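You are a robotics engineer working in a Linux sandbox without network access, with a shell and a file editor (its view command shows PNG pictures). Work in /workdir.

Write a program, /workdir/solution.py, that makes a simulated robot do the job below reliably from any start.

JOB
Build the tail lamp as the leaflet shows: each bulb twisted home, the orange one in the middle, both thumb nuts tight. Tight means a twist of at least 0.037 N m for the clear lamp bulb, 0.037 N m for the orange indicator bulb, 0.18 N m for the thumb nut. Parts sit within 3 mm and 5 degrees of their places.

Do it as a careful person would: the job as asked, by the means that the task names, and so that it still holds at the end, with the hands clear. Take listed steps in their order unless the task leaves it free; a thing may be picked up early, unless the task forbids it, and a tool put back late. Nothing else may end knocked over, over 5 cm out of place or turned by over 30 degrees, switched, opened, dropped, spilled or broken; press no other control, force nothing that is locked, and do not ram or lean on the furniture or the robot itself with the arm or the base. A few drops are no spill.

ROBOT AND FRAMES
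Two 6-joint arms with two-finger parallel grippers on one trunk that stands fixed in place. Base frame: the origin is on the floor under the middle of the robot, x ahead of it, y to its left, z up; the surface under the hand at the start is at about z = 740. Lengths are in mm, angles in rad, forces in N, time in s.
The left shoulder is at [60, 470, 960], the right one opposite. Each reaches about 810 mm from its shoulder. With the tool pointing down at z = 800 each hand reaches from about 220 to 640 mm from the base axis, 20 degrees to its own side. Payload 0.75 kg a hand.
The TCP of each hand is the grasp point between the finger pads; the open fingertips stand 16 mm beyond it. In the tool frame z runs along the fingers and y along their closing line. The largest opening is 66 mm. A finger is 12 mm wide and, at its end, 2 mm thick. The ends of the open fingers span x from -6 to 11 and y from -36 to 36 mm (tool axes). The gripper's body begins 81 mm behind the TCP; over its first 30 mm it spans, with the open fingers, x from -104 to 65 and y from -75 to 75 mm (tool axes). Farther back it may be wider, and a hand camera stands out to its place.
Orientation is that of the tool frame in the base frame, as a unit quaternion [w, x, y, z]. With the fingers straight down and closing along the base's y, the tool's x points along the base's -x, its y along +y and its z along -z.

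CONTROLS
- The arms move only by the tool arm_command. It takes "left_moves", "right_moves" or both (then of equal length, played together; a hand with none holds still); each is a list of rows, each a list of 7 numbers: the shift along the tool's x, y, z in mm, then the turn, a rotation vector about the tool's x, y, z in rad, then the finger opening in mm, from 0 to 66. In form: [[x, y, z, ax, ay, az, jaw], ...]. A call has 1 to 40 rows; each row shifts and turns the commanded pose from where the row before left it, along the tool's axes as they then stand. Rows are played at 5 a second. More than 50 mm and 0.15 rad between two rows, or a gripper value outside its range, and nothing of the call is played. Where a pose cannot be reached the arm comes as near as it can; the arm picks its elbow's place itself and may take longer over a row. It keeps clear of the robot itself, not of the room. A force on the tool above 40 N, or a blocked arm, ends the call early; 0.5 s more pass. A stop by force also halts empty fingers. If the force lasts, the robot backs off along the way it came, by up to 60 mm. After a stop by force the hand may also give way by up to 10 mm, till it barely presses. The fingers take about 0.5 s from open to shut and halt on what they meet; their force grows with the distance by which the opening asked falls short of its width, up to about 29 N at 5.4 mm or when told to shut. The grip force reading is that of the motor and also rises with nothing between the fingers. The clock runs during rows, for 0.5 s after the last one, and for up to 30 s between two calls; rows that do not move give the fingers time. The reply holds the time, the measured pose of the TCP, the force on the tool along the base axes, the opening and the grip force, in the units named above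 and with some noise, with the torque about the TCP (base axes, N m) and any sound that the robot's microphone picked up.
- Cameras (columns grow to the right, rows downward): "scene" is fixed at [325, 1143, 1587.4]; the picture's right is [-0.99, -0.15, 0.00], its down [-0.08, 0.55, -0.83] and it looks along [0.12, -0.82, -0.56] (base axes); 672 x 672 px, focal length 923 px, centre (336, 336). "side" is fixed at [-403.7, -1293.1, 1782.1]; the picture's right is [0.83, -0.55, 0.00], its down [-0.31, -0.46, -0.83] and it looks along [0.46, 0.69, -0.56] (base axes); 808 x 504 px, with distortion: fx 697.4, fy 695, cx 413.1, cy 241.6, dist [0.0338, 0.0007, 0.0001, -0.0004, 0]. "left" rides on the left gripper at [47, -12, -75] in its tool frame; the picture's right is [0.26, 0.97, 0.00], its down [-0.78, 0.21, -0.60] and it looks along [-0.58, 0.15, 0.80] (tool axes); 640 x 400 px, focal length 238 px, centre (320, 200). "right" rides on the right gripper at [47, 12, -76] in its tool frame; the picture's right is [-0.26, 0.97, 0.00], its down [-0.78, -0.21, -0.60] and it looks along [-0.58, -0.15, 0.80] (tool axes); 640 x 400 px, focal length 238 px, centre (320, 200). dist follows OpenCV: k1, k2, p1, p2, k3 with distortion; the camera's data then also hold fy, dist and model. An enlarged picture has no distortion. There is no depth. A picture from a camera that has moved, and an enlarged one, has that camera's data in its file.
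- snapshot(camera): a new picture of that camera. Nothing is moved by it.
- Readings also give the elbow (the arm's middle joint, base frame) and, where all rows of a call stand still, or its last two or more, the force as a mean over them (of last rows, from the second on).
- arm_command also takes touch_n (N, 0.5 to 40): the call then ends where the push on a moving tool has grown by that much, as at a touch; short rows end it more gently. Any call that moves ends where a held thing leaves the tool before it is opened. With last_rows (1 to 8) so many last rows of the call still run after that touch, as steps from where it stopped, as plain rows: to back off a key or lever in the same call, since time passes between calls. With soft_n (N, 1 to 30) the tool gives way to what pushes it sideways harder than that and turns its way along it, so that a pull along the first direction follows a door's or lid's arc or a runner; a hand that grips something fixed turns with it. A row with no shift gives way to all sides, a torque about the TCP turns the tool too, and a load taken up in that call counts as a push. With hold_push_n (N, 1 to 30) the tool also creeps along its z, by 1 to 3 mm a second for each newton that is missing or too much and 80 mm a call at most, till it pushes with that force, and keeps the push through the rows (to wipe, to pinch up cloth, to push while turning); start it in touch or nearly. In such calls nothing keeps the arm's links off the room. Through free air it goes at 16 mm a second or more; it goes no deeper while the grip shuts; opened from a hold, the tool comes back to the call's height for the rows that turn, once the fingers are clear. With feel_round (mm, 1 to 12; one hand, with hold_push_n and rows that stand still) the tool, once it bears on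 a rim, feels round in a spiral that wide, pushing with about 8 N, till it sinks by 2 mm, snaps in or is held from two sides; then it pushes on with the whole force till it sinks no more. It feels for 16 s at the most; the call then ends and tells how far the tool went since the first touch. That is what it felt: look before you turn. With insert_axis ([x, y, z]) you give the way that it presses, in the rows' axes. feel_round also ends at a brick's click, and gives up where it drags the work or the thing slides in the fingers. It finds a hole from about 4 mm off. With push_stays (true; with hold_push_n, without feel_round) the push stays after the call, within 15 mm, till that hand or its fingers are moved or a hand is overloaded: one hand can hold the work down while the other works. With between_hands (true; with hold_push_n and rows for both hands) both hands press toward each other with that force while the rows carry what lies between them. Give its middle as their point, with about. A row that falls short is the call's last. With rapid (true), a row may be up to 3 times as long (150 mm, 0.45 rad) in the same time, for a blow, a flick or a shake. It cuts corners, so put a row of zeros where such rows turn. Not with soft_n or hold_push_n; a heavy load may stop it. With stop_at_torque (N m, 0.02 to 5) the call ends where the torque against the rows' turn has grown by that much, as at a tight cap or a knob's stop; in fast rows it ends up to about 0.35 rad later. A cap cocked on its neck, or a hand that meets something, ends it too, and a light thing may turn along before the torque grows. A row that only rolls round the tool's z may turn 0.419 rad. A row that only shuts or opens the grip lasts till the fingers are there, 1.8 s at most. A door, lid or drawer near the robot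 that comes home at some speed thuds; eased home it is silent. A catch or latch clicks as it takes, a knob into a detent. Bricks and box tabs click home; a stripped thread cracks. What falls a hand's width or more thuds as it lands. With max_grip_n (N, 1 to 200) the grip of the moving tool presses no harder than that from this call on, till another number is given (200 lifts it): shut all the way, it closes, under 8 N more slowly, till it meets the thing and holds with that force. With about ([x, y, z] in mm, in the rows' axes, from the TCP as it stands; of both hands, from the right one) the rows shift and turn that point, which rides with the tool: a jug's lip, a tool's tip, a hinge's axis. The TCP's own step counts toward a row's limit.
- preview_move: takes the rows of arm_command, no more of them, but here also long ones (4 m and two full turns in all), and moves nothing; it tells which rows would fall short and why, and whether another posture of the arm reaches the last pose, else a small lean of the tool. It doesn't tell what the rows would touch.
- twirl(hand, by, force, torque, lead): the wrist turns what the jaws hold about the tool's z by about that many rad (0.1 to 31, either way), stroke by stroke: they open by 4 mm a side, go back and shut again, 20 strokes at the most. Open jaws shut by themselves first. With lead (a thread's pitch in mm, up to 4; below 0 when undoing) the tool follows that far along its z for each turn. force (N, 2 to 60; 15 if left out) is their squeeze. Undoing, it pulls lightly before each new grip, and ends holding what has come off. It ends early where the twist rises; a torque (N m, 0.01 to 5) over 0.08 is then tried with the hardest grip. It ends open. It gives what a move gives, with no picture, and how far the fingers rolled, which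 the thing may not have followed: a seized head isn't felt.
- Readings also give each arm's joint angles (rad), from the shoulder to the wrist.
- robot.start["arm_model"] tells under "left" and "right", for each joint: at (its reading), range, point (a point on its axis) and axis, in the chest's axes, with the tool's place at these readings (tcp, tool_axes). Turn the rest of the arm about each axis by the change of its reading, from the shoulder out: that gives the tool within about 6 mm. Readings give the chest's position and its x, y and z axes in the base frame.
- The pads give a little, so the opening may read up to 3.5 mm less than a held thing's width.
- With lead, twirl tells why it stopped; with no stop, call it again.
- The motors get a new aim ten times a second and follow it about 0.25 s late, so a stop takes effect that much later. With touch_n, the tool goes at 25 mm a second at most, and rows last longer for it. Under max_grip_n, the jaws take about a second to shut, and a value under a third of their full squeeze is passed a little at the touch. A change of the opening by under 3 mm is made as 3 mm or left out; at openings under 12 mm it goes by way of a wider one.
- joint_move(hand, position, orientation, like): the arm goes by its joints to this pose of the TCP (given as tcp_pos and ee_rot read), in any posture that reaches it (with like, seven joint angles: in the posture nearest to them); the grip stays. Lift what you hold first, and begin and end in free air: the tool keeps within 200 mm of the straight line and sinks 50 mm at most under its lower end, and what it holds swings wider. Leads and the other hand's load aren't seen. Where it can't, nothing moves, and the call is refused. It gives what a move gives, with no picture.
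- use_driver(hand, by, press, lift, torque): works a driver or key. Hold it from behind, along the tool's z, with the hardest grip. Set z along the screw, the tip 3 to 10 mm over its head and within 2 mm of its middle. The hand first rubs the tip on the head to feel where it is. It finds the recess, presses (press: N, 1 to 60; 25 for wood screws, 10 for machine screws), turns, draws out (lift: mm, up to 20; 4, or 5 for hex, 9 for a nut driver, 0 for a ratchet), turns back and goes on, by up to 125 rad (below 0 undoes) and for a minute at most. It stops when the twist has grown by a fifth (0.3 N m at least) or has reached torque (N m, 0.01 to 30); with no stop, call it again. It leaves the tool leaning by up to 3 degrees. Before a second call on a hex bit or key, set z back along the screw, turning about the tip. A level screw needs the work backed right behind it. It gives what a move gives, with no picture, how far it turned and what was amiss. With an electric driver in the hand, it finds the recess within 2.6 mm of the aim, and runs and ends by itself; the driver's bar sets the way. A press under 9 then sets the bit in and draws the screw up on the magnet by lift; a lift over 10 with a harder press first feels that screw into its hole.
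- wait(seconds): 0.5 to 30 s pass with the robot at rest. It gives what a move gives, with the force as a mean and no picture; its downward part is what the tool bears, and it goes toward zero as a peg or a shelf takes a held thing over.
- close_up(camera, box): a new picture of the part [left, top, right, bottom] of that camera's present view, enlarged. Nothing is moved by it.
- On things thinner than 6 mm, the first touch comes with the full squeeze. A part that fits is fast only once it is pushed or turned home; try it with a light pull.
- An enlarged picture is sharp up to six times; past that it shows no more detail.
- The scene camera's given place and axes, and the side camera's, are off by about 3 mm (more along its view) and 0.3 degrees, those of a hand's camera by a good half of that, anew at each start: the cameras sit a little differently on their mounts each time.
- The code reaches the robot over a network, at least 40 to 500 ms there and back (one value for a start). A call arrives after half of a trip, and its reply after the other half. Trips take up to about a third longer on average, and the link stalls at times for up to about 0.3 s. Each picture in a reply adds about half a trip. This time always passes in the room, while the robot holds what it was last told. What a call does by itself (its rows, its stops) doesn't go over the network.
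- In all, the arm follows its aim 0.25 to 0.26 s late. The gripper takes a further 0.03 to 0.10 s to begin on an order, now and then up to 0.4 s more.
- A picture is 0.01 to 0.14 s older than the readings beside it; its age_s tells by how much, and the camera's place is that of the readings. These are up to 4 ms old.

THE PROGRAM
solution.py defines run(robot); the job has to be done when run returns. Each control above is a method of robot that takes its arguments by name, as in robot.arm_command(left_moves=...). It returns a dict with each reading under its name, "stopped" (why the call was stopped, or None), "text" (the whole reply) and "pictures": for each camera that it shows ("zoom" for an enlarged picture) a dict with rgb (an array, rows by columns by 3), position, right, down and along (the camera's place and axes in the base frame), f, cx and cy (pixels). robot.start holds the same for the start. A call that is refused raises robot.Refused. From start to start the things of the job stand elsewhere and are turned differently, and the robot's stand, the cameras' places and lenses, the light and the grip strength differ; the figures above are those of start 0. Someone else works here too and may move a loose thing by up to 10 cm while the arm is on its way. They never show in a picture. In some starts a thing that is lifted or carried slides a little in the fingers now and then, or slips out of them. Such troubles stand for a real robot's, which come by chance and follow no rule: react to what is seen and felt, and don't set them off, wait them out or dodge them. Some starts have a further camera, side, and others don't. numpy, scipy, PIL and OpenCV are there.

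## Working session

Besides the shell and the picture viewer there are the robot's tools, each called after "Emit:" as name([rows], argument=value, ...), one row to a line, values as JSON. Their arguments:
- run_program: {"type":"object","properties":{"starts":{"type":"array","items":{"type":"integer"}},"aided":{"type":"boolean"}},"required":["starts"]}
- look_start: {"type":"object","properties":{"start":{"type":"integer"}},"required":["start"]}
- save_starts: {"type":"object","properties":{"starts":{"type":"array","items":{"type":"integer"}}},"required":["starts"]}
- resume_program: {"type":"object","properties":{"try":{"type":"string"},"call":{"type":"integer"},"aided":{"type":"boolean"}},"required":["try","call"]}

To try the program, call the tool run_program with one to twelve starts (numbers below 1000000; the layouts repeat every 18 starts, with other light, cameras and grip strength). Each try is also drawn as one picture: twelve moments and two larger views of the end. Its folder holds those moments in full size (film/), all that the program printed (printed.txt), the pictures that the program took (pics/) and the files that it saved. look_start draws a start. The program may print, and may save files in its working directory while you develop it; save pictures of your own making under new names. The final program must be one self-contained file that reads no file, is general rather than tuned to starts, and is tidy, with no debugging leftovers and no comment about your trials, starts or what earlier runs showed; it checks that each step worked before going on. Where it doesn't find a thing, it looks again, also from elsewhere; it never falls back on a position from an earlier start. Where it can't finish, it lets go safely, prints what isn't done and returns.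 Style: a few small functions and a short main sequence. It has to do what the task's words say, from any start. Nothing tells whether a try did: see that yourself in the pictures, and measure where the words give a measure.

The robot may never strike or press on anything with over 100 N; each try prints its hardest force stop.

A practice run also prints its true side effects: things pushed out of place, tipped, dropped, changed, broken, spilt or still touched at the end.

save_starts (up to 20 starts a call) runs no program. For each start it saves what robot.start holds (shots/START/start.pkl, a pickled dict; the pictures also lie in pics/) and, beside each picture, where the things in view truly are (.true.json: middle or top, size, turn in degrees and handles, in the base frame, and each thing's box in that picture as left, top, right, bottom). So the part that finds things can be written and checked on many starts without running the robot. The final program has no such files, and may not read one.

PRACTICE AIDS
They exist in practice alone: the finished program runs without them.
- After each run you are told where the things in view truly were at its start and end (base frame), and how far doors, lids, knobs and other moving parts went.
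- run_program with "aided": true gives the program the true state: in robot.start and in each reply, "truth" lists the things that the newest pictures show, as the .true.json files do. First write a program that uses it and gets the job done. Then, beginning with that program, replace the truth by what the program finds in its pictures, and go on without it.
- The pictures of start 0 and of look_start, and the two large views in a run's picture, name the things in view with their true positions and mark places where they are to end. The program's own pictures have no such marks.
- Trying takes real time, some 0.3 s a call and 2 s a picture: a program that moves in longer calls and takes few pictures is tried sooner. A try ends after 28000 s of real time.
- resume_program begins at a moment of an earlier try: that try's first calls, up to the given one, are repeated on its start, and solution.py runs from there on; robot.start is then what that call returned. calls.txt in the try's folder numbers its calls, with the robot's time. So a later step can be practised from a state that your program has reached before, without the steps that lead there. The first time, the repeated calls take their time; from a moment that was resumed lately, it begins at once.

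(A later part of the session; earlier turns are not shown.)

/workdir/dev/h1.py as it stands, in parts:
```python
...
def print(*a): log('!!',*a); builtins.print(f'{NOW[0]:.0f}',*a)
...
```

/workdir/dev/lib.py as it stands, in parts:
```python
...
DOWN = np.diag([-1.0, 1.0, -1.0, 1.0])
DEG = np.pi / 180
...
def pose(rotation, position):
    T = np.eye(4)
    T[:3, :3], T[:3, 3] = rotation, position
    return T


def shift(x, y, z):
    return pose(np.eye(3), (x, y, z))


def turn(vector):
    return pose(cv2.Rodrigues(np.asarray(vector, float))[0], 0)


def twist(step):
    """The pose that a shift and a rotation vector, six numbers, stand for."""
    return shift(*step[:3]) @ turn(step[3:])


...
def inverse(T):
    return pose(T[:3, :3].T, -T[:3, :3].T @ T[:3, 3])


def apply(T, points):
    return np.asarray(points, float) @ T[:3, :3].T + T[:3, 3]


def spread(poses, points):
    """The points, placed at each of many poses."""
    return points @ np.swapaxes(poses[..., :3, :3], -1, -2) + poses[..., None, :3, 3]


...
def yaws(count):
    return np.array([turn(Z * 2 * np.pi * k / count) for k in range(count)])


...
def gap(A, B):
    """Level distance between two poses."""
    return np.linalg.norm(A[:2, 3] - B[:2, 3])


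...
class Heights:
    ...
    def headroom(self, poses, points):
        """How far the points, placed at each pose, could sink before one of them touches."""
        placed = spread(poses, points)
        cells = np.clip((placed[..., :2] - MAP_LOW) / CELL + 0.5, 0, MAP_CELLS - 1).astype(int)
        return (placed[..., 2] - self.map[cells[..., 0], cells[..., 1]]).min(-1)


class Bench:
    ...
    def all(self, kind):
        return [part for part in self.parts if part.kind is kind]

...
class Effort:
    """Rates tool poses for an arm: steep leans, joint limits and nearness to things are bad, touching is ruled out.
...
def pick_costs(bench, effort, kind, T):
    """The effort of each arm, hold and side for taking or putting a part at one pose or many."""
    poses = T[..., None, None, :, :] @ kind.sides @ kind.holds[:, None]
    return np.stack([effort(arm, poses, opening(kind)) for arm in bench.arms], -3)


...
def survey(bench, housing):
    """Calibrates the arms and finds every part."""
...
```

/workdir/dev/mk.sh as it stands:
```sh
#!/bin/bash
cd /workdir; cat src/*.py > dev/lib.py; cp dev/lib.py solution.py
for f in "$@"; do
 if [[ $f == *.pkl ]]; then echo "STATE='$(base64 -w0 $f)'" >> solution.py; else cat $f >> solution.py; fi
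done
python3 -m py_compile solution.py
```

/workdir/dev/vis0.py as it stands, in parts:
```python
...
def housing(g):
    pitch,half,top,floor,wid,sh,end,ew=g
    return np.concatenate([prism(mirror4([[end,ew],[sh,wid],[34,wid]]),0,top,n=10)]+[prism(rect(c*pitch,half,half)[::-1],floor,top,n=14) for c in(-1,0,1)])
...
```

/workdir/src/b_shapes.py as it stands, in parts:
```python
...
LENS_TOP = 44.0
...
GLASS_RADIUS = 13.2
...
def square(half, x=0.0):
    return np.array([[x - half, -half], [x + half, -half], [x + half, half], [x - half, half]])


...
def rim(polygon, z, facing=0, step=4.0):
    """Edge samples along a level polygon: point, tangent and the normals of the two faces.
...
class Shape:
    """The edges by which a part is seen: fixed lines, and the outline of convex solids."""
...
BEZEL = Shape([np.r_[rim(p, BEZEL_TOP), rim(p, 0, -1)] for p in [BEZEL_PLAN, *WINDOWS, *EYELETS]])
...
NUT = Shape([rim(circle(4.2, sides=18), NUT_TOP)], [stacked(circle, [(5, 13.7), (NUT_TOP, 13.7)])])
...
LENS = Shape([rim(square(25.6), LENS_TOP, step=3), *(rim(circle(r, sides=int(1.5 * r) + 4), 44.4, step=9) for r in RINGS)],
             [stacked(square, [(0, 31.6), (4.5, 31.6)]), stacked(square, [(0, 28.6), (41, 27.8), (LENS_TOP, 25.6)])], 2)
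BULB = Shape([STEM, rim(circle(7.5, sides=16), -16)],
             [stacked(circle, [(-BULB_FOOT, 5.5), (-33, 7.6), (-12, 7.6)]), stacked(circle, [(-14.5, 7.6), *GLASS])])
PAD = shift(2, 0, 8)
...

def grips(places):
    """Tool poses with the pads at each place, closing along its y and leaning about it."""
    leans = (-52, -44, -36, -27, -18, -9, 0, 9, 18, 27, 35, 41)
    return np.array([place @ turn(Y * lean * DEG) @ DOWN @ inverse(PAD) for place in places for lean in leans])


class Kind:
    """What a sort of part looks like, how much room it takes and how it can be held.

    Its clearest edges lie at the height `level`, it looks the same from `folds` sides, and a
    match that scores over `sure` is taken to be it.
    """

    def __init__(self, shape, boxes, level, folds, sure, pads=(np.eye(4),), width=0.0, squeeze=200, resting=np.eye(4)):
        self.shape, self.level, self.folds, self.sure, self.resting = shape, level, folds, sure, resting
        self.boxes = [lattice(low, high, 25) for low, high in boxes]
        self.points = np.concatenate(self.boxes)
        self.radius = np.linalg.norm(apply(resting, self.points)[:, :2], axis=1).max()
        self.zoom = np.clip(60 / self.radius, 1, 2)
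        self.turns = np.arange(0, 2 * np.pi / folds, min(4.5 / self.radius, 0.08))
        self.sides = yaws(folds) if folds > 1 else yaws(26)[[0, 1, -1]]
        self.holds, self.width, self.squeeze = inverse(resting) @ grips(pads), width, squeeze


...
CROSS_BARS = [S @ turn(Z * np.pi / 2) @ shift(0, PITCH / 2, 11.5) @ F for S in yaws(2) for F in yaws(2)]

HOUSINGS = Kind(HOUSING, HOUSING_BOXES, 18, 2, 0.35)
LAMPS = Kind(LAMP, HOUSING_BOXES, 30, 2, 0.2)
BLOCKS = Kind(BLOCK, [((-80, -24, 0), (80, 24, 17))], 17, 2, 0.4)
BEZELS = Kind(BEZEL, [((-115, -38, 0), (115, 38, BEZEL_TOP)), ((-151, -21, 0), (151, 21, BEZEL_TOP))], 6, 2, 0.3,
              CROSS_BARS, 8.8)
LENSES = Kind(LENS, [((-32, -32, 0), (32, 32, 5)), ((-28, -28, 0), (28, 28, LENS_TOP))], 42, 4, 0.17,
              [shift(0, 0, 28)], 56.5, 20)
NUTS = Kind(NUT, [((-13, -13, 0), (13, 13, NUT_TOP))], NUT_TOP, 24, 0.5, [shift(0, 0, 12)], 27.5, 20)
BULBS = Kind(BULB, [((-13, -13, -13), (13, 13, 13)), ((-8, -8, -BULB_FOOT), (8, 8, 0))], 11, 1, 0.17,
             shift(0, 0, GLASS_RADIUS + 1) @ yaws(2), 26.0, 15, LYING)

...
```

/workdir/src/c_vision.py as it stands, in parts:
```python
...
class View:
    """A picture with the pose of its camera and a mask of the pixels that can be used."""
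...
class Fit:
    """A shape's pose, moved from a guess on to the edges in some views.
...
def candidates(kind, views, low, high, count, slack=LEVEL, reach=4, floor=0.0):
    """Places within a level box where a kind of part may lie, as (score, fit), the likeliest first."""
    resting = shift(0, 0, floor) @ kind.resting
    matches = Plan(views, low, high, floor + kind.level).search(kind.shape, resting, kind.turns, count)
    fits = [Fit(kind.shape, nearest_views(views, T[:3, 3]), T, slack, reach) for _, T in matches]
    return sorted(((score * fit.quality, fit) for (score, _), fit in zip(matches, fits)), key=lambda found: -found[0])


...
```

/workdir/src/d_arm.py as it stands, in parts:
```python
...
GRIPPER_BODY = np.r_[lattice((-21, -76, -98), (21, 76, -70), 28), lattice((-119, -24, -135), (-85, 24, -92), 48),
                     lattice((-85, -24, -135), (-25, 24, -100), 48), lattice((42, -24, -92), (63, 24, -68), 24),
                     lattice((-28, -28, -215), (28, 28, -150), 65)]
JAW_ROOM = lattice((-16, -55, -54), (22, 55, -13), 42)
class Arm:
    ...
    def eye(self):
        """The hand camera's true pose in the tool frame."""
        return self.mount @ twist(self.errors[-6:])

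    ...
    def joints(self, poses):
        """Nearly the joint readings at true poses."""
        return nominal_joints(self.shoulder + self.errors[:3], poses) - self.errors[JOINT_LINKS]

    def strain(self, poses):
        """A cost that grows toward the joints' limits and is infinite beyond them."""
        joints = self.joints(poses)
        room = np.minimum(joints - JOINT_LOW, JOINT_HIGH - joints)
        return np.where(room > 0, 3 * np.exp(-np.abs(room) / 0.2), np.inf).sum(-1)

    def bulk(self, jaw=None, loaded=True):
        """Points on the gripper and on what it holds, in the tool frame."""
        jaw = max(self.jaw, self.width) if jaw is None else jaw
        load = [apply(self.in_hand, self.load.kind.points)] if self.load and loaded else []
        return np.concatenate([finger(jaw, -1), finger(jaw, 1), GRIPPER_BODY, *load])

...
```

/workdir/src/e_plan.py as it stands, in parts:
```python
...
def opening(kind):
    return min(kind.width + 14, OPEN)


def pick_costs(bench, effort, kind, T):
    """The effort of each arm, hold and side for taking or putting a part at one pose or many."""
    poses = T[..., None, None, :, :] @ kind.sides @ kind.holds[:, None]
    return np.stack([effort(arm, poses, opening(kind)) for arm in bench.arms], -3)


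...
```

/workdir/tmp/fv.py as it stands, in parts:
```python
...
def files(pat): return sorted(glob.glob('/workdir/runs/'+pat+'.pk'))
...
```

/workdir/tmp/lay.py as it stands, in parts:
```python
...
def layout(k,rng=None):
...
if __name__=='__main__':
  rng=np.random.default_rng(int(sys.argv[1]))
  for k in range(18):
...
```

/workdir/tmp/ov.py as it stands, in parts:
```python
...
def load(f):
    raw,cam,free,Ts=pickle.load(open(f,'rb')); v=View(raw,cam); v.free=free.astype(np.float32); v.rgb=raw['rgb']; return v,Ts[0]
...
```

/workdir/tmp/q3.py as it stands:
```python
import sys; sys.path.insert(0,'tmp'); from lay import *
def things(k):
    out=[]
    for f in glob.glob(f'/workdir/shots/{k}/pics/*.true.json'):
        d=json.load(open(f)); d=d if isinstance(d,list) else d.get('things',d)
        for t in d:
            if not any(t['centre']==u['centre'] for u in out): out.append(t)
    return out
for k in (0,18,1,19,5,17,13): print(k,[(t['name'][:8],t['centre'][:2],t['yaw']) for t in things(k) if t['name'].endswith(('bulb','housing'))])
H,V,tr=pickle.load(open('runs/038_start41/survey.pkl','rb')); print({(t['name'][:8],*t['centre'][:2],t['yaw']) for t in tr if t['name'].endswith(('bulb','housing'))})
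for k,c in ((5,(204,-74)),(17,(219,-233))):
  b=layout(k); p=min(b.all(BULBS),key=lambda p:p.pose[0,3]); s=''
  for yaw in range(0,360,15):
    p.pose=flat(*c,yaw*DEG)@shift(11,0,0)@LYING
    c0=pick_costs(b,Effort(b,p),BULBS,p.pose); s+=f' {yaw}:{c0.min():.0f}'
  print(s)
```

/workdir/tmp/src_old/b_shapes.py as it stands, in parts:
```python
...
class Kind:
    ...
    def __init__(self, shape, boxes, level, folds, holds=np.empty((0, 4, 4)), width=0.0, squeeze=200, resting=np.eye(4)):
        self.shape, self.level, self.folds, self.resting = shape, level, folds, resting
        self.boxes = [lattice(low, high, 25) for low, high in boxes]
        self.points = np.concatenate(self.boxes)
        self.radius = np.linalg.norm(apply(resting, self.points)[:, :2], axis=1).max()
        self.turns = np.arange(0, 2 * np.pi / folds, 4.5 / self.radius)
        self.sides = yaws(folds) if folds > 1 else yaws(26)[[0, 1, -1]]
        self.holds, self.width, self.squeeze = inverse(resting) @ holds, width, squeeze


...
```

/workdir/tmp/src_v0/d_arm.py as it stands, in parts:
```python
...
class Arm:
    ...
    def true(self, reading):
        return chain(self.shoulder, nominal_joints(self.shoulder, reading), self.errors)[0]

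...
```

```bash
cd /workdir && python3 - <<'EOF'
import sys; sys.path.insert(0,'tmp'); from ed import sub
sub('src/b_shapes.py',
('def grips(places)','class Kind'),'''def grips(places, leans=(-52, -44, -36, -27, -18, -9, 0, 9, 18, 27, 35, 41)):
    """Tool poses with the pads at each place, closing along its y and leaning about it."""
    return np.array([place @ turn(Y * lean * DEG) @ DOWN @ inverse(PAD) for place in places for lean in leans])


''',
'pads=(np.eye(4),), width','holds=DOWN, width','inverse(resting) @ grips(pads)','inverse(resting) @ holds',
'              CROSS_BARS, 8.8)','              grips(CROSS_BARS), 8.8)',
'[shift(0, 0, 28)], 56.5','grips([shift(0, 0, 28)]), 56.5','[shift(0, 0, 12)], 27.5','grips([shift(0, 0, 12)]), 27.5',
'shift(0, 0, GLASS_RADIUS + 1) @ yaws(2), 26.0','shift(0, 0, GLASS_RADIUS + 1) @ np.r_[grips(yaws(2)), grips(ASKEW, (-12, 12))], 26.0',
'\nHOUSINGS = Kind','ASKEW = [side @ turn(Z * skew * DEG) for side in yaws(2) for skew in (-44, -22, 22, 44)]\n\nHOUSINGS = Kind')
sub('src/e_plan.py',
'''    return np.stack([effort(arm, poses, opening(kind)) for arm in bench.arms], -3)''',
'''    askew = np.abs(kind.holds[:, 2, 1:2])
    return np.stack([effort(arm, poses, opening(kind)) + 10 * askew for arm in bench.arms], -3)''','[:250]]','[:180]]')
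EOF
dev/mk.sh; sed -i 's/rng=np.random.default_rng(int(sys.argv\[1\]))/rng=np.random.default_rng(int(sys.argv[1])) if sys.argv[1:] else None/' tmp/lay.py; /usr/bin/time -f %MkB python3 tmp/lay.py 2>&1 || python3 tmp/lay.py; python3 tmp/q3.py | tail -2
```

```text
bash: line 364: /usr/bin/time: No such file or directory
 0 be:R36 bu:R35 bu:R36 bu:R41 le:L18 le:L35 le:R27 nu:L36 nu:R9  0.1
 1 be:L18 bu:R35 bu:R27 bu:R0L44 le:L9 le:L18 le:L27 nu:R18 nu:L9  0.4
 2 be:L18 bu:R27 bu:R27 bu:R9L36 le:L18 le:L9 le:L9 nu:L9 nu:R9  0.4
 3 be:R18 bu:R36 bu:R41 bu:L36 le:L18 le:L9 le:L9 nu:L18 nu:R0  0.1
 4 be:L27 bu:R9R35 bu:R35 bu:R41 le:L27 le:L18 le:L18 nu:R18 nu:L18  0.4
 5 be:L0 bu:R36 bu:FAIL bu:FAIL le:L9 le:L9 le:L9 nu:R9 nu:R18L9  0.8
 6 be:L18 bu:L36 bu:R35 bu:R27 le:L9 le:L18 le:L27 nu:R27 nu:R9L18  0.5
 7 be:R0 bu:R27R27 bu:R27 bu:R41 le:L27 le:L18 le:L9 nu:R18 nu:R27  0.3
 8 be:L18 bu:R9R35 bu:R18R35 bu:R35 le:L0 le:L18 le:L18 nu:L9 nu:R0  0.6
 9 be:L35 bu:L36 bu:R35 bu:R0R36 le:L18 le:L9 le:L9 nu:R9 nu:R9L0  0.8
10 be:L18 bu:R36 bu:R36 bu:R41 le:L9 le:L18 le:L27 nu:R0 nu:R36  0.1
11 be:R35 bu:R36 bu:R27R35 bu:R41 le:L35 le:L35 le:L9R9 nu:R36 nu:R9  0.5
12 be:L18 bu:R41 bu:R36 bu:R41 le:L18 le:L9 le:L9 nu:R9 nu:R44  0.1
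13 be:R18 bu:R9L35 bu:R44R36 bu:R41 le:L18 le:L9 le:L9 nu:R9 nu:R36  0.7
14 be:L44 bu:L27 bu:R41 bu:L36 le:L0 le:L9 le:L18 nu:R9 nu:L18  0.1
15 be:L27 bu:R35 bu:R27 bu:R9R35 le:L18 le:L9 le:L0 nu:R41 nu:R18  0.4
16 be:R18 bu:R41 bu:R9R35 bu:R41 le:L18 le:L0 le:L0 nu:R18 nu:R9  0.4
17 be:L35 bu:L36 bu:R36 bu:R36L36 le:L0 le:L18 le:L9 nu:R9 nu:L9  0.4
 0:0 15:1 30:4 45:7 60:10 75:inf 90:inf 105:inf 120:inf 135:10 150:inf 165:5 180:2 195:7 210:inf 225:10 240:inf 255:inf 270:inf 285:inf 300:10 315:7 330:3 345:1
 0:0 15:1 30:1 45:2 60:5 75:10 90:inf 105:10 120:8 135:5 150:3 165:1 180:1 195:1 210:4 225:7 240:9 255:10 270:inf 285:9 300:4 315:2 330:1 345:0
```

```bash
cd /workdir && cat > tmp/q4.py <<'EOF'
import sys; sys.path.insert(0,'tmp'); from lay import *
np.set_printoptions(precision=1)
b=layout(5); print(b.back,[(p.name[-6:],p.pose[:2,3].round()) for p in b.parts])
for p in b.all(BULBS):
    E=Effort(b,p); c=pick_costs(b,E,BULBS,p.pose); print(p.name,p.pose[:2,3],c.min((1,2)))
    if np.isfinite(c.min()): continue
    poses=(p.pose@BULBS.sides@BULBS.holds[:,None]).reshape(-1,4,4)
    for arm in b.arms:
        st=np.maximum(arm.strain(poses),arm.strain(shift(0,0,60)@poses)); x,_,z=spread(poses,np.r_[GRIPPER_BODY,JAW_ROOM]).T
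        ts=np.maximum(x-175,z-833).min(0); hr=E.close.headroom(poses,arm.bulk(40)); tb=(b.back-x+(z-740)/2).min(0)
        m=np.where(np.isfinite(st),np.min([ts-7,hr+2,tb],0),-999)
        for i in np.argsort(-m)[:3]: print('  ',arm.side,i//3,i%3,round(st[i],1),'stand',ts[i].round(),'head',hr[i].round(),'back',tb[i].round(),arm.joints(poses[i]))
EOF
python3 tmp/q4.py
```

```text
579.3531625804069 [('ousing', array([353., 117.])), ('d lens', array([233.,  83.])), ('e lens', array([291., 456.])), ('r lens', array([300., 346.])), (' bezel', array([471., 121.])), ('p bulb', array([498., -89.])), ('r bulb', array([565., -18.])), ('p bulb', array([195., -80.])), ('mb nut', array([ 294., -270.])), ('mb nut', array([ 526., -129.])), (' block', array([ 350., -190.]))]
clear lamp bulb [498.2 -88.5] [4.9 1. ]
orange indicator bulb [564.9 -18.1] [inf inf]
   left 11 2 3.9 stand 291.0 head -1.0 back -20.0 [-0.7  1.4  0.6 -0.7  0.7 -1.8]
   left 13 2 3.8 stand 291.0 head -1.0 back -22.0 [-0.6  1.4  0.6 -0.8  0.6  1.5]
   left 12 2 3.8 stand 292.0 head -1.0 back -25.0 [-0.6  1.4  0.7 -1.1  0.6  1.8]
   right 21 2 3.5 stand 294.0 head -1.0 back -19.0 [0.6 1.4 0.5 0.4 0.8 1.9]
   right 3 2 3.6 stand 293.0 head -1.0 back -20.0 [ 0.7  1.4  0.5  0.4  0.8 -1.2]
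   right 22 2 2.9 stand 296.0 head -1.0 back -22.0 [0.6 1.3 0.6 0.6 0.8 1.7]
clear lamp bulb [194.9 -80.2] [inf inf]
   left 24 0 2.8 stand -3.0 head -55.0 back 344.0 [-1.3  1.3  0.5 -0.2  1.4  2.1]
   left 33 0 3.0 stand -5.0 head -55.0 back 287.0 [-1.3  1.3  0.5 -0.2  1.4 -1. ]
   left 24 1 0.9 stand -4.0 head -63.0 back 357.0 [-1.3  1.1  1.  -0.1  0.9  2.1]
   right 35 2 0.3 stand -0.0 head 0.0 back 268.0 [1.  0.8 1.6 0.5 0.8 0.5]
   right 26 2 1.3 stand 2.0 head -16.0 back 330.0 [ 1.1  0.8  1.7  0.5  0.8 -2.7]
   right 33 2 0.4 stand -4.0 head -34.0 back 268.0 [1.  0.8 1.7 0.6 0.7 0.7]
```

```bash
cd /workdir && cat > tmp/q5.py <<'EOF'
import sys; sys.path.insert(0,'tmp'); from lay import *; from fv import draw,mont
np.set_printoptions(precision=1)
H,V,tr=pickle.load(open('runs/038_start41/survey.pkl','rb')); out=[]
for k,png,raw,cam,free in V:
    raw['rgb']=cv2.imdecode(png,1); v=View(raw,cam); v.rgb=raw['rgb']; v.free=np.unpackbits(free).reshape(400,640).astype(np.float32); out.append(v)
b=layout(5)
C=candidates(BULBS,out,(140,-300),(740,200),30)
for p in b.all(BULBS):
    s,f=max([c for c in C if gap(c[1].pose,p.pose)<28],key=lambda c:c[0]); p.pose=f.pose; print(round(s,2),f.pose[:3,3],np.degrees(np.arctan2(f.pose[1,2],f.pose[0,2])))
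for p in b.all(BULBS): print(pick_costs(b,Effort(b,p),BULBS,p.pose).min((1,2)))
print([ (t['centre'],t['yaw'],t['size']) for t in tr if t['name']=='leaflet'][:1], H[:2,3], b.housing.pose[:2,3])
EOF
python3 tmp/q5.py
```

```text
0.17 [481.9 -73.7 753.2] 155.66761268187145
0.29 [557.8 -40.1 753. ] -113.1933274943143
0.21 [212.4 -74.5 753.2] -8.063960721733268
[3.7 1. ]
[inf 4.4]
[2.3 0.8]
[([714.0, 129.0, 873.0], -89.0, [420.0, 193.0, 265.0])] [351.7 116.2] [352.7 116.5]
```

```bash
cd /workdir && python3 - <<'EOF'
import json,glob,numpy as np
for s in range(18):
    T=[]
    for f in glob.glob(f'/workdir/shots/{s}/pics/*.true.json'):
        t=json.load(open(f)); T+=t if isinstance(t,list) else t.get('things',t)
    L=[t for t in T if t['name']=='leaflet'][0]
    print(s,L['centre'],L['yaw'],L['size'],'| far:',{(t['name'].split()[-1],*t['centre'][:2]) for t in T if t['centre'][0]>545 and t['name']!='leaflet'})
EOF
```

```text
Traceback (most recent call last):
  File "<stdin>", line 6, in <module>
IndexError: list index out of range
```

```bash
cd /workdir; grep '==' runs/040_start16/log.txt | head -3;  dev/mk.sh runs/040_start16/step2.pkl dev/h1.py
```

```text
     0 == 0 survey housing (call 0)
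   376 == 1 insert_bulb clear bulb (call 128)
   439 == 2 tighten clear bulb (call 169)
```

Emit:
resume_program(try="040_start16", call=169, aided=true)

```text
start 16: the program ran to its end; ended at 2226 s after 990 calls; force stops 0; side effects: none; picture: runs/042_start16/film.png
truly, at the start (base frame, mm): lamp housing middle [301.0, -32.0, 763.0], turned 116.0 degrees; red lens middle [369.0, 195.0, 762.0], turned -87.0 degrees; orange lens middle [259.0, 254.0, 762.0], turned 160.0 degrees; clear lens middle [478.0, 168.0, 762.0], turned -150.0 degrees; lamp bezel middle [513.0, -82.0, 744.0], turned -88.0 degrees; clear lamp bulb middle [436.0, -405.0, 751.0], turned -106.0 degrees; orange indicator bulb middle [252.0, -261.0, 751.0], turned 122.0 degrees; clear lamp bulb middle [411.0, -279.0, 751.0], turned -72.0 degrees; thumb nut middle [240.0, -541.0, 748.0], turned 80.0 degrees; thumb nut middle [287.0, -365.0, 748.0], turned 89.0 degrees; bulb block middle [350.0, -390.0, 748.0], turned -90.0 degrees
truly, at the end (base frame, mm): lamp housing middle [285.0, -52.0, 763.0], turned 109.0 degrees; red lens middle [305.0, -108.0, 778.0], turned -71.0 degrees; orange lens middle [283.0, -44.0, 778.0], turned 109.0 degrees; clear lens middle [261.0, 20.0, 778.0], turned -161.0 degrees; lamp bezel middle [283.0, -44.0, 766.0], turned 109.0 degrees; clear lamp bulb middle [305.0, -108.0, 770.0], turned 36.0 degrees; orange indicator bulb middle [283.0, -44.0, 770.0], turned -151.0 degrees; clear lamp bulb middle [260.0, 21.0, 770.0], turned 163.0 degrees; thumb nut middle [327.0, -171.0, 779.0], turned -144.0 degrees; thumb nut middle [238.0, 84.0, 779.0], turned 144.0 degrees; bulb block middle [350.0, -390.0, 748.0], turned -90.0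 degrees
1642 tighten, nut: the nut is not all the way home
1785 mount, nut: the housing is not seen where it should be
```

```bash
cd /workdir; awk '$1<1800' runs/042_start16/log.txt | grep -E '==|!!|~~|stroke|centred|sits|start_nut|track' | sed 's/ d \[[^]]*\]//; s/  */ /g' | cut -c1-150 | awk '/== 4 /{s=1} /== 11 /{s=0} !s || /==|sits/'
```

```text
 440 == 2 tighten clear bulb (call 1)
 476 centred clear bulb q0.61 n58 at [333.8 -82.4 778.9] true [328. -85. 771.] y153 t0 #1
 499 centred clear bulb q0.64 n60 at [332.1 -82.7 779.6] true [328. -85. 771.] y153 t0 #2
 512 stroke 13 17 13 9 10 -7 | 4(w24.5 g27.3) -15 [ 0.8 -0.8 -0. ]
 512 centred clear bulb q0.75 n78 at [330.8 -84. 779.4] true [326. -86. 770.] y90 t0 #3
 524 stroke | 3(w24.5 g26.7) 5 19 -8 [-3.4 -3.8 0.1]
 524 centred clear bulb q0.76 n73 at [331. -83.8 779. ] true [327. -86. 770.] y70 t0 #4
 538 stroke | 10(w24.5 g27.3) 8 11 -9 [-0.3 0.1 0.2]
 538 centred clear bulb q0.72 n67 at [331.1 -83.8 778.7] true [327. -86. 770.] y49 t0 #5
 552 stroke | 30(w24.5 g26.8) 49 -11 [-0.5 -0.3 0.3]
 552 centred clear bulb q0.70 n66 at [330. -84.8 778.8] true [325. -87. 770.] y43 t0 #6
 564 stroke | 37(w24.5 g26.7) -16 [ 0.5 -0.1 -0.1]
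 583 track q0.97 n529 true [300. -33. 763.] y115 t0 #7
 583 sits True clear bulb q0.71 n138 at [330.7 -85. 779.3] true [325. -87. 770.] y43 t0 #8
 584 == 3 mount orange bulb (call 87)
 652 track q0.96 n469 true [298. -35. 763.] y116 t0 #14
 652 sits True orange bulb q0.69 n135 at [299.8 -25.1 780.4] true [295. -28. 771.] y-40 t0 #15
 654 == 4 tighten orange bulb (call 128)
 784 sits True orange bulb q0.69 n132 at [293.7 -30.2 779.3] true [288. -32. 770.] y-148 t0 #23
 786 == 5 mount clear bulb (call 208)
 847 sits True clear bulb q0.78 n153 at [265.9 32.1 780.5] true [260. 30. 771.] y-41 t0 #30
 849 == 6 tighten clear bulb (call 246)
 1014 sits True clear bulb q0.71 n136 at [263.3 31.1 779.9] true [258. 29. 770.] y167 t0 #40
 1016 == 7 mount red lens (call 349)
 1076 sits True red lens q0.52 n405 at [318.3 -95.2 758. ] true [315. -99. 785.] y-66 t8 #46
 1077 == 8 mount orange lens (call 387)
 1137 sits True orange lens q0.85 n658 at [293.9 -35.1 755.5] true [288. -37. 778.] y113 t0 #52
 1138 == 9 mount clear lens (call 427)
 1200 sits True clear lens q0.51 n397 at [269.8 25.7 755.7] true [264. 23. 778.] y-158 t0 #58
 1202 == 10 mount bezel (call 469)
 1274 sits True bezel q0.53 n489 at [295.1 -37.7 761.9] true [290. -39. 766.] y112 t0 #64
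 1276 == 11 mount nut (call 514)
 1308 start_nut housing q0.84 n32 at [ 346.2 -162.7 740. ] true [293. -47. 763.] y112 t0 #69
 1335 track q0.70 n91 true [292. -48. 763.] y112 t0 #70
 1335 sits True nut q0.95 n158 at [ 344.9 -163.5 777.8] true [ 340. -165. 786.] y-140 t0 #71
 1337 == 12 tighten nut (call 551)
 1364 centred nut q0.88 n78 at [ 345.6 -163.3 776.2] true [ 340. -165. 786.] y-140 t0 #72
 1384 centred nut q0.93 n67 at [ 344.7 -163.3 776.8] true [ 340. -165. 786.] y-140 t0 #73
 1410 stroke 14 14 17 7 5 -12 | 11(w26.8 g27.1) -4 [-2.3 -3.3 0.2]
 1410 centred nut q0.90 n73 at [ 344.3 -163.8 776. ] true [ 339. -166. 785.] y-87 t0 #74
 1440 stroke | 10(w26.0 g27.4) -10 [1. 1.6 1.2]
 1440 centred nut q0.90 n68 at [ 342.6 -165.1 774.8] true [ 338. -167. 784.] y-39 t0 #75
 1467 stroke | 11(w27.0 g26.1) -6 [-0. 0.2 0.7]
 1467 centred nut q0.86 n69 at [ 340.5 -165.9 773.8] true [ 336. -168. 783.] y13 t0 #76
 1494 stroke | 19(w25.8 g27.1) -13 [0.2 0.8 0.3]
 1494 centred nut q0.85 n67 at [ 337.2 -167.3 772.7] true [ 332. -170. 782.] y69 t0 #77
 1523 stroke | 13(w27.0 g27.4) -8 [1. 0. 0.6]
 1523 centred nut q0.86 n70 at [ 333.8 -168.9 771.7] true [ 329. -171. 781.] y119 t0 #78
 1548 stroke | 6(w26.0 g26.9) -6 [-0.3 -1.9 0.5]
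 1548 centred nut q0.80 n68 at [ 333.4 -169.2 770.9] true [ 328. -171. 780.] y175 t0 #79
 1570 stroke | 8(w27.0 g26.8) -8 [-1.9 -3.3 0.7]
 1570 centred nut q0.80 n68 at [ 333.7 -169. 770. ] true [ 329. -171. 779.] y-89 t0 #80
 1582 stroke | 7(w26.0 g26.7) 21 7 -3 [-1.9 -2.2 0.2]
 1582 centred nut q0.74 n62 at [ 333.7 -169.3 769.6] true [ 329. -171. 779.] y-110 t0 #81
 1597 stroke | 11(w27.0 g27.1) 10 10 -5 [ 0. 0.7 -0.2]
 1597 centred nut q0.80 n65 at [ 333.2 -169.1 769.6] true [ 328. -171. 779.] y-131 t0 #82
 1613 stroke | 9(w26.0 g26.8) 14 36 -17 [1.6 0.9 0.9]
 1613 centred nut q0.81 n64 at [ 333.3 -169.4 769.8] true [ 328. -172. 779.] y-147 t0 #83
 1624 stroke | 32(w27.0 g27.2) -9 [-1.8 -0.9 1.2]
 1642 track q0.55 n55 true [286. -52. 763.] y109 t0 #84
 1642 sits False nut q0.27 n45 at [ 345.6 -166.5 775.2] true [ 328. -172. 779.] y-148 t0 #85
 1642 !! tighten, nut: the nut is not all the way home
 1680 centred nut q0.84 n74 at [ 333.4 -169.9 769.7] true [ 328. -172. 779.] y-148 t0 #87
 1701 centred nut q0.82 n62 at [ 333.4 -169.3 769.8] true [ 328. -172. 779.] y-148 t0 #88
 1717 stroke 10 6 6 12 3 -4 | 18(w27.0 g27.1) 13 22 -9 [-0.2 -0.8 0.1]
 1717 centred nut q0.81 n68 at [ 333.2 -169.4 769.6] true [ 328. -172. 779.] y-149 t0 #89
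 1729 stroke | 32(w27.0 g27.3) -12 [ 0.2 -1.1 0. ]
 1729 centred nut q0.77 n64 at [ 332.8 -169.7 769.4] true [ 328. -172. 779.] y-149 t0 #90
 1739 stroke | 34(w27.0 g27.5) -10 [-0.3 -1.7 2.4]
 1758 track q0.61 n74 true [286. -52. 763.] y109 t0 #91
 1758 sits True nut q0.95 n157 at [ 333. -169.3 769.5] true [ 328. -172. 779.] y-149 t0 #92
 1760 == 13 mount nut (call 757)
 1785 start_nut housing q0.34 n18 at [244.1 83.9 740. ] true [286. -52. 763.] y109 t0 #97
 1785 !! mount, nut: the housing is not seen where it should be
```

```bash
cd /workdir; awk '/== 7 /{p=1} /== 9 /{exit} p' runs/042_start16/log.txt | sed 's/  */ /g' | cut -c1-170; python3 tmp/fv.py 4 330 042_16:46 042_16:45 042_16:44
```

```text
 1016 == 7 mount red lens (call 349)
 1021 cand LENSES [374.1 196.7] 0.63/0.92 0.03/0.23 0.00/0.00 #41
 1021 plan left q [-0.6 0.7 1.8 -0.5 0.6 1.3] lean 18.0 None
 1028 pick red lens q0.78 n296 at [374.2 196.5 739.5] d [ 0.2 0.1 0.2 0. -0. 0.1] true [369. 195. 762.] y-87 t0 #42
 1029 glide [-3.5 0.3 0. ] -> [-0.8 0.6 1. ]
 1032 glide [ -0.8 0.6 -43.1] -> [ 0.9 -0.6 -0.1]
 1034 settle left 2x [ 0.6 -0.4 0.8 -0.3 0.1 0.4] Fz 2.9
 1036 grip left 55.8 15.3
 1038 glide [ 0. 0. 30.] -> [ 1. -0.1 0.8]
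 1038 refit_load red lens q0.73 n241 at [373.2 196.7 769.2] d [-0.9 -0.2 1.1 -0. 0.4 -0.3] true [368. 194. 791.] y-87 t0 #43
 1042 refit_load red lens q0.74 n241 at [319.8 -91.4 812.8] d [ 0. -0.3 0.1 0.3 -0.1 0.1] true [314. -94. 836.] y-66 t0 #44
 1044 glide [-5.4 -0.7 0. ] -> [-2.4 0.4 5.7]
 1048 glide [ -0.1 -0.3 -35.9] -> [-0.9 0. 3.9]
 1053 settle left 4x [-0.5 0.5 -0.2 0.3 -0. -0.2] Fz -4.8
 1057 settle left 3x [ 0.3 -0.8 -0. -0.1 -0.2 -0.1] Fz 1.8
 1063 shove 5x [-4.2 -0.9] [-4.4 0.5 0.6 0.2] Fz 0.4
 1067 glide [ 0. 0. 40.] -> [0. 0.1 6.4]
 1076 track q0.94 n226 d [-2.5 0. -0.2 0. 0. -0.3] true [289. -43. 763.] y113 t0 #45
 1076 sits True red lens q0.52 n405 at [318.3 -95.2 758. ] d [ 0.4 -0.5 1.9 -0.8 -0.2 -0.4] true [315. -99. 785.] y-66 t8 #46
 1077 == 8 mount orange lens (call 387)
 1082 cand LENSES [264.2 256.4] 0.59/0.90 0.06/0.37 0.02/0.13 #47
 1082 plan left q [-0.8 0.5 2.1 0. 0.6 -0.5] lean 0.0 None
 1086 pick orange lens q0.76 n305 at [264.5 256.5 739.5] d [ 0.2 0.1 -0.2 0. -0.2 0. ] true [259. 254. 762.] y160 t0 #48
 1088 glide [-4.8 2.5 0. ] -> [ 0.1 -0.9 -0. ]
 1090 glide [ 0.1 -0.9 -40.9] -> [ 2. -1. -1.6]
 1092 settle left 2x [ 0.1 -0.7 -0.3 -0.5 0.1 -0.1] Fz 0.2
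 1094 grip left 55.8 16.2
 1096 glide [ 0. 0. 30.] -> [ 0.4 -0.1 -1. ]
 1096 refit_load orange lens q0.78 n251 at [265.3 256.4 771.4] d [ 1.3 0.2 0.5 -0.1 -0.8 -0.2] true [259. 255. 794.] y160 t0 #49
 1101 refit_load orange lens q0.67 n222 at [296.2 -29.2 819.3] d [-1.3 0.1 -3.2 0.1 0.7 -0.1] true [290. -32. 842.] y114 t1 #50
 1103 glide [-7.7 -3. 0. ] -> [-1.8 0.8 4.6]
 1106 glide [ -1.8 0.8 -42.3] -> [ 0.7 -2.2 9.7]
 1113 settle left 6x [ 0.3 -0.2 -0.1 0. -0.2 -0.1] Fz -6.2
 1117 settle left 3x [-0.5 0.8 -0.4 0.2 0. -0. ] Fz 1.8
 1124 shove 6x [-2.2 -0.1] [-0.7 0.2 0.2 0.3] Fz 2.2
 1129 glide [ 0. 0. 40.] -> [-1.4 0.3 1.5]
 1137 track q0.93 n209 d [-2.8 -1.1 0.1 -0.1 -0.1 -0.3] true [291. -46. 763.] y113 t0 #51
 1137 sits True orange lens q0.85 n658 at [293.9 -35.1 755.5] d [ 0.3 -0.6 -0.8 -0. 0.3 0.1] true [288. -37. 778.] y113 t0 #52
```

View /workdir/tmp/a.png

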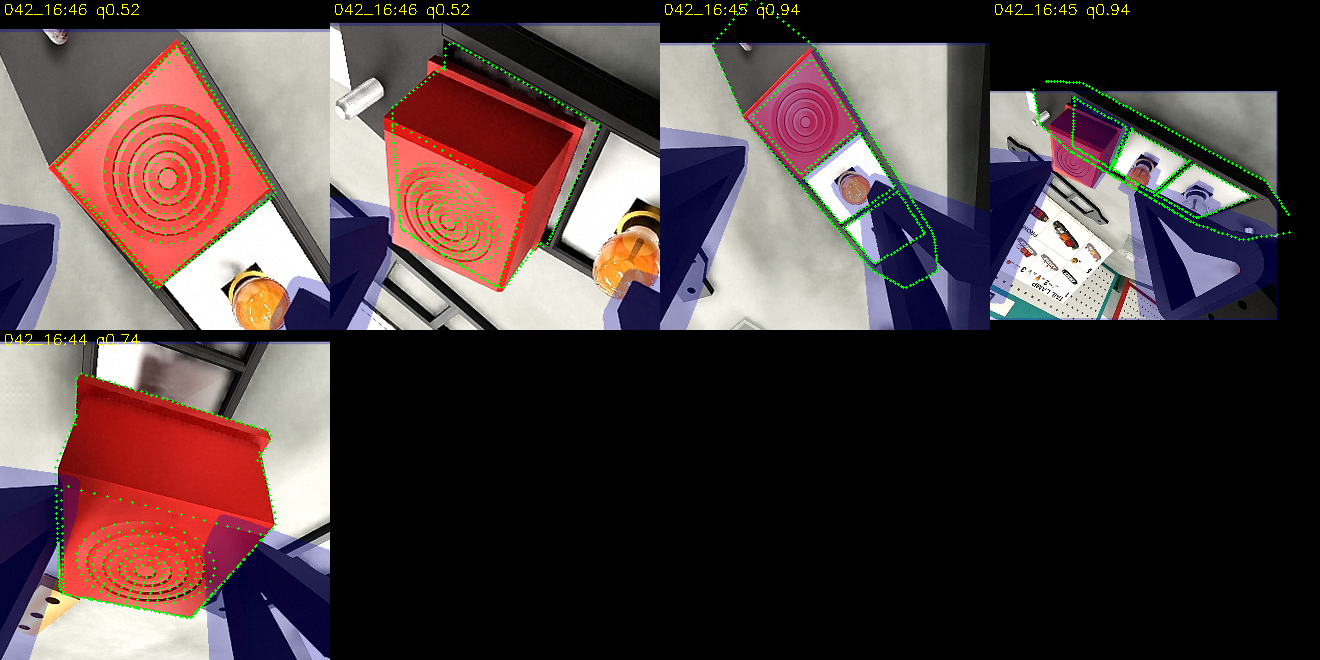

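```bash
cd /workdir && cat > tmp/q6.py <<'EOF'
import sys; sys.path.insert(0,'tmp'); from fv import *
K=dict(LENS=LENSES,BEZEL=BEZELS,NUT=NUTS,BULB=BULBS)
for f in files('0[34]*/f*_sits_*')+files('0[34]*/f*_confirm_[LNB][EU]*'):
    d=ld(f); k=K[d.shape]; home=d.guess
    if k in(BULBS,NUTS) and '042' not in f: continue
    G=[home,home@shift(0,0,4)]+[home@shift(0,0,5)@turn(S[:3,0]*5/max(k.radius,40)) for S in yaws(8)]
    fs=[Fit(d.S,d.views,T,(4,4,4,.1,.1,.05)) for T in G]
    off=[np.abs(apply(x.pose-home,k.boxes[0])[:,2]).max() for x in fs]
    good=[x.quality for x,o in zip(fs,off) if o<2.7]; bad=[(round(x.quality,2),round(o,1)) for x,o in zip(fs,off) if o>=2.7]
    print(d.id,d.shape,f'home {fs[0].quality:.2f} off {off[0]:.1f} good {max(good,default=0):.2f} bad',*max(bad,default=()))
EOF
python3 tmp/q6.py
```

```text
042_16:8 BULB home 0.71 off 0.7 good 0.72 bad 0.71 3.7
042_16:15 BULB home 0.69 off 0.7 good 0.76 bad 0.71 3.4
042_16:23 BULB home 0.69 off 1.2 good 0.71 bad 0.57 4.6
042_16:30 BULB home 0.78 off 0.6 good 0.81 bad 0.78 3.0
042_16:40 BULB home 0.71 off 0.6 good 0.73 bad 0.66 2.7
042_16:46 LENS home 0.52 off 2.4 good 0.52 bad 0.55 7.0
042_16:52 LENS home 0.85 off 0.9 good 0.85 bad 0.52 3.7
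042_16:58 LENS home 0.51 off 1.1 good 0.51 bad 0.37 7.5
042_16:64 BEZEL home 0.53 off 0.8 good 0.53 bad 0.45 4.2
042_16:71 NUT home 0.95 off 0.5 good 0.97 bad
042_16:85 NUT home 0.27 off 5.2 good 0.00 bad 0.28 7.1
042_16:92 NUT home 0.95 off 1.0 good 0.95 bad 0.52 4.2
042_16:105 NUT home 0.94 off 0.4 good 0.95 bad 0.37 7.2
042_16:120 NUT home 0.94 off 0.3 good 0.95 bad 0.57 2.9
039_13:73 LENS home 0.83 off 0.9 good 0.83 bad 0.54 4.6
039_13:80 LENS home 0.70 off 0.4 good 0.70 bad 0.55 4.6
039_13:87 LENS home 0.52 off 1.6 good 0.52 bad 0.4 4.1
039_4:53 LENS home 0.77 off 0.5 good 0.77 bad 0.59 5.0
039_4:60 LENS home 0.72 off 0.3 good 0.72 bad 0.58 4.9
039_4:67 LENS home 0.56 off 4.4 good 0.00 bad 0.56 4.4
040_1:47 LENS home 0.82 off 1.0 good 0.82 bad 0.54 3.7
040_1:53 LENS home 0.74 off 0.8 good 0.74 bad 0.54 3.2
040_1:59 LENS home 0.57 off 1.0 good 0.57 bad 0.4 10.8
040_1:68 BEZEL home 0.55 off 0.3 good 0.55 bad 0.49 3.9
040_12:49 LENS home 0.84 off 0.9 good 0.84 bad 0.59 4.9
040_12:55 LENS home 0.75 off 0.7 good 0.75 bad 0.6 4.3
040_12:61 LENS home 0.65 off 2.2 good 0.65 bad 0.41 6.2
040_12:71 BEZEL home 0.53 off 1.9 good 0.53 bad 0.48 3.4
040_3:79 LENS home 0.76 off 0.7 good 0.76 bad 0.56 4.5
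040_3:85 LENS home 0.72 off 0.8 good 0.72 bad 0.52 4.5
040_3:91 LENS home 0.67 off 1.3 good 0.67 bad 0.49 3.6
040_3:97 BEZEL home 0.54 off 0.7 good 0.54 bad 0.53 8.5
```

```bash
cd /workdir && cat > tmp/q6.py <<'EOF'
import sys,time; sys.path.insert(0,'tmp'); from fv import *
BODY=Shape([rim(square(25.6),LENS_TOP,step=3)],LENS.solids,2)
k=LENSES; SL=(4,4,4,.1,.1,.05)
for f in files('0[34]*/f*_sits_LENS')+files('0[34]*/f*_confirm_LENS'):
    d=ld(f); home=d.guess; t=time.time()
    G=[home,home@shift(0,0,4)]+[home@shift(0,0,5)@turn(S[:3,0]*.12) for S in yaws(8)]
    fs=[Fit(LENS,d.views,T,SL,2) for T in [home]+[Fit(BODY,d.views,T,SL,6).pose for T in G]]
    off=[np.abs(apply(x.pose-home,k.boxes[0])[:,2]).max() for x in fs]
    good=[x.quality for x,o in zip(fs,off) if o<2.7]; bad=[(round(x.quality,2),round(o,1)) for x,o in zip(fs,off) if o>=2.7]
    print(d.id,f'home {fs[0].quality:.2f} off {off[0]:.1f} good {max(good,default=0):.2f} bad',*max(bad,default=()),'|',' '.join(f'{x.quality*100:.0f}' for x in fs),dv(home,max(fs,key=lambda x:x.quality).pose))
EOF
python3 tmp/q6.py
```

```text
042_16:46 home 0.47 off 1.5 good 0.47 bad 0.84 11.5 | 47 55 55 49 66 84 51 51 51 54 49 [-3.9 -4.1  5.3 -5.4  5.7  1.4]
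042_16:52 home 0.84 off 1.0 good 0.84 bad 0.58 5.2 | 84 83 83 49 58 83 44 44 46 43 45 [ 0.3 -0.6 -0.8 -0.1  0.3  0.1]
042_16:58 home 0.51 off 1.0 good 0.51 bad 0.48 3.9 | 51 50 51 39 48 50 48 38 48 50 50 [ 0.1 -0.8 -0.7 -0.3 -0.2  0.2]
039_13:73 home 0.82 off 0.8 good 0.82 bad 0.57 6.3 | 82 51 52 45 49 57 56 57 57 45 52 [ 0.4  0.1 -0.4  0.4 -0.3  0.1]
039_13:80 home 0.71 off 0.4 good 0.71 bad 0.56 4.5 | 71 70 55 49 55 55 56 55 56 47 54 [ 0.6  0.4 -0.3 -0.   0.2  0. ]
039_13:87 home 0.52 off 1.5 good 0.53 bad 0.47 5.0 | 52 53 52 34 34 53 52 47 46 44 36 [ 1.1  0.3 -0.9 -0.2 -0.9 -0.2]
039_4:53 home 0.77 off 0.5 good 0.77 bad 0.61 3.0 | 77 57 61 45 45 45 46 45 48 53 46 [ 0.4  0.2 -0.4 -0.   0.1 -0. ]
039_4:60 home 0.73 off 0.4 good 0.73 bad 0.6 4.9 | 73 72 60 49 56 58 51 51 52 54 50 [ 0.5 -0.3 -0.2 -0.1 -0.2  0.1]
039_4:67 home 0.50 off 0.8 good 0.50 bad 0.65 6.2 | 50 55 54 65 57 54 54 55 55 52 52 [-0.9  3.1  2.7  5.9  0.4  0.3]
040_1:47 home 0.81 off 1.0 good 0.81 bad 0.58 3.1 | 81 58 53 48 53 49 56 57 54 52 54 [-0.3 -0.4 -0.7 -0.1 -0.3  0.1]
040_1:53 home 0.74 off 0.9 good 0.74 bad 0.59 3.8 | 74 74 59 56 57 52 52 53 55 58 55 [-0.4 -0.2 -0.6  0.2  0.2  0.3]
040_1:59 home 0.56 off 0.9 good 0.57 bad 0.46 3.4 | 56 56 56 45 46 44 45 44 57 57 46 [-0.3 -0.  -0.7  0.2 -0.1  0. ]
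040_12:49 home 0.84 off 0.9 good 0.84 bad 0.61 4.7 | 84 65 56 61 61 56 59 51 47 57 51 [ 0.2 -0.3 -0.5  0.  -0.8 -0.1]
040_12:55 home 0.76 off 0.7 good 0.76 bad 0.6 4.2 | 76 76 60 70 72 59 60 55 60 60 55 [ 0.  -0.4 -0.5  0.1  0.3  0.4]
040_12:61 home 0.61 off 1.4 good 0.66 bad 0.52 4.0 | 61 66 66 52 48 48 64 44 62 62 60 [-0.9 -1.3 -1.1 -1.5  0.5  0. ]
040_3:79 home 0.76 off 0.7 good 0.76 bad 0.58 5.0 | 76 76 76 45 44 50 46 50 53 58 46 [ 0.3  0.2 -0.3 -0.6  0.1  0. ]
040_3:85 home 0.71 off 0.7 good 0.73 bad 0.53 5.5 | 71 73 72 43 40 62 72 72 50 53 44 [ 0.6  0.2 -0.5 -0.5  0.1  0.3]
040_3:91 home 0.68 off 1.2 good 0.68 bad 0.59 3.6 | 68 62 63 66 43 67 48 46 59 59 64 [ 1.  -0.7 -0.8 -0.8 -0.   0.7]
```

```bash
cd /workdir && cat > tmp/q6.py <<'EOF'
import sys,time; sys.path.insert(0,'tmp'); from fv import *
k=LENSES; SL=(4,4,4,.1,.1,.05)
for f in files('0[34]*/f*_sits_LENS')+files('0[34]*/f*_confirm_LENS'):
    d=ld(f); home=d.guess; t=time.time()
    G=[home@twist([s*i,s*j,2.4*(i*i+j*j),.08*j,-.08*i,0]) for s in (2.5,5) for i,j in itertools.product((0,-1,1),repeat=2)]
    fs=[Fit(LENS,d.views,T,SL,3) for T in G]
    off=[np.abs(apply(x.pose-home,k.boxes[0])[:,2]).max() for x in fs]
    good=[x.quality for x,o in zip(fs,off) if o<2.7]; bad=[(round(x.quality,2),round(o,1)) for x,o in zip(fs,off) if o>=2.7]
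    print(d.id,f'home {fs[0].quality:.2f} off {off[0]:.1f} good {max(good,default=0):.2f} bad',*max(bad,default=()),*(['|',' '.join(f'{x.quality*100:.0f}' for x in fs)] if max(bad,default=(0,))[0]>fs[0].quality-.05 else []))
EOF
python3 tmp/q6.py
```

```text
042_16:46 home 0.49 off 2.0 good 0.49 bad 0.84 11.4 | 49 52 50 50 83 59 50 58 54 49 48 47 61 84 54 51 40 50
042_16:52 home 0.84 off 0.9 good 0.84 bad 0.64 2.8
042_16:58 home 0.51 off 1.0 good 0.51 bad 0.4 7.7
039_13:73 home 0.82 off 0.8 good 0.82 bad 0.64 3.0
039_13:80 home 0.70 off 0.4 good 0.70 bad 0.65 2.7
039_13:87 home 0.52 off 1.5 good 0.52 bad 0.42 6.1
039_4:53 home 0.77 off 0.5 good 0.77 bad 0.63 2.9
039_4:60 home 0.73 off 0.3 good 0.73 bad 0.66 3.1
039_4:67 home 0.53 off 2.2 good 0.53 bad 0.66 6.1 | 53 54 66 52 53 59 51 54 56 53 58 50 54 45 39 42 47 46
040_1:47 home 0.81 off 1.0 good 0.81 bad 0.62 3.9
040_1:53 home 0.74 off 0.9 good 0.74 bad 0.64 3.2
040_1:59 home 0.56 off 0.9 good 0.56 bad 0.49 3.0
040_12:49 home 0.84 off 0.9 good 0.84 bad 0.69 3.0
040_12:55 home 0.75 off 0.8 good 0.75 bad 0.61 4.7
040_12:61 home 0.65 off 2.2 good 0.65 bad 0.47 6.0
040_3:79 home 0.76 off 0.6 good 0.76 bad 0.64 4.1
040_3:85 home 0.71 off 0.8 good 0.71 bad 0.57 3.7
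040_3:91 home 0.67 off 1.3 good 0.67 bad 0.48 5.7
```

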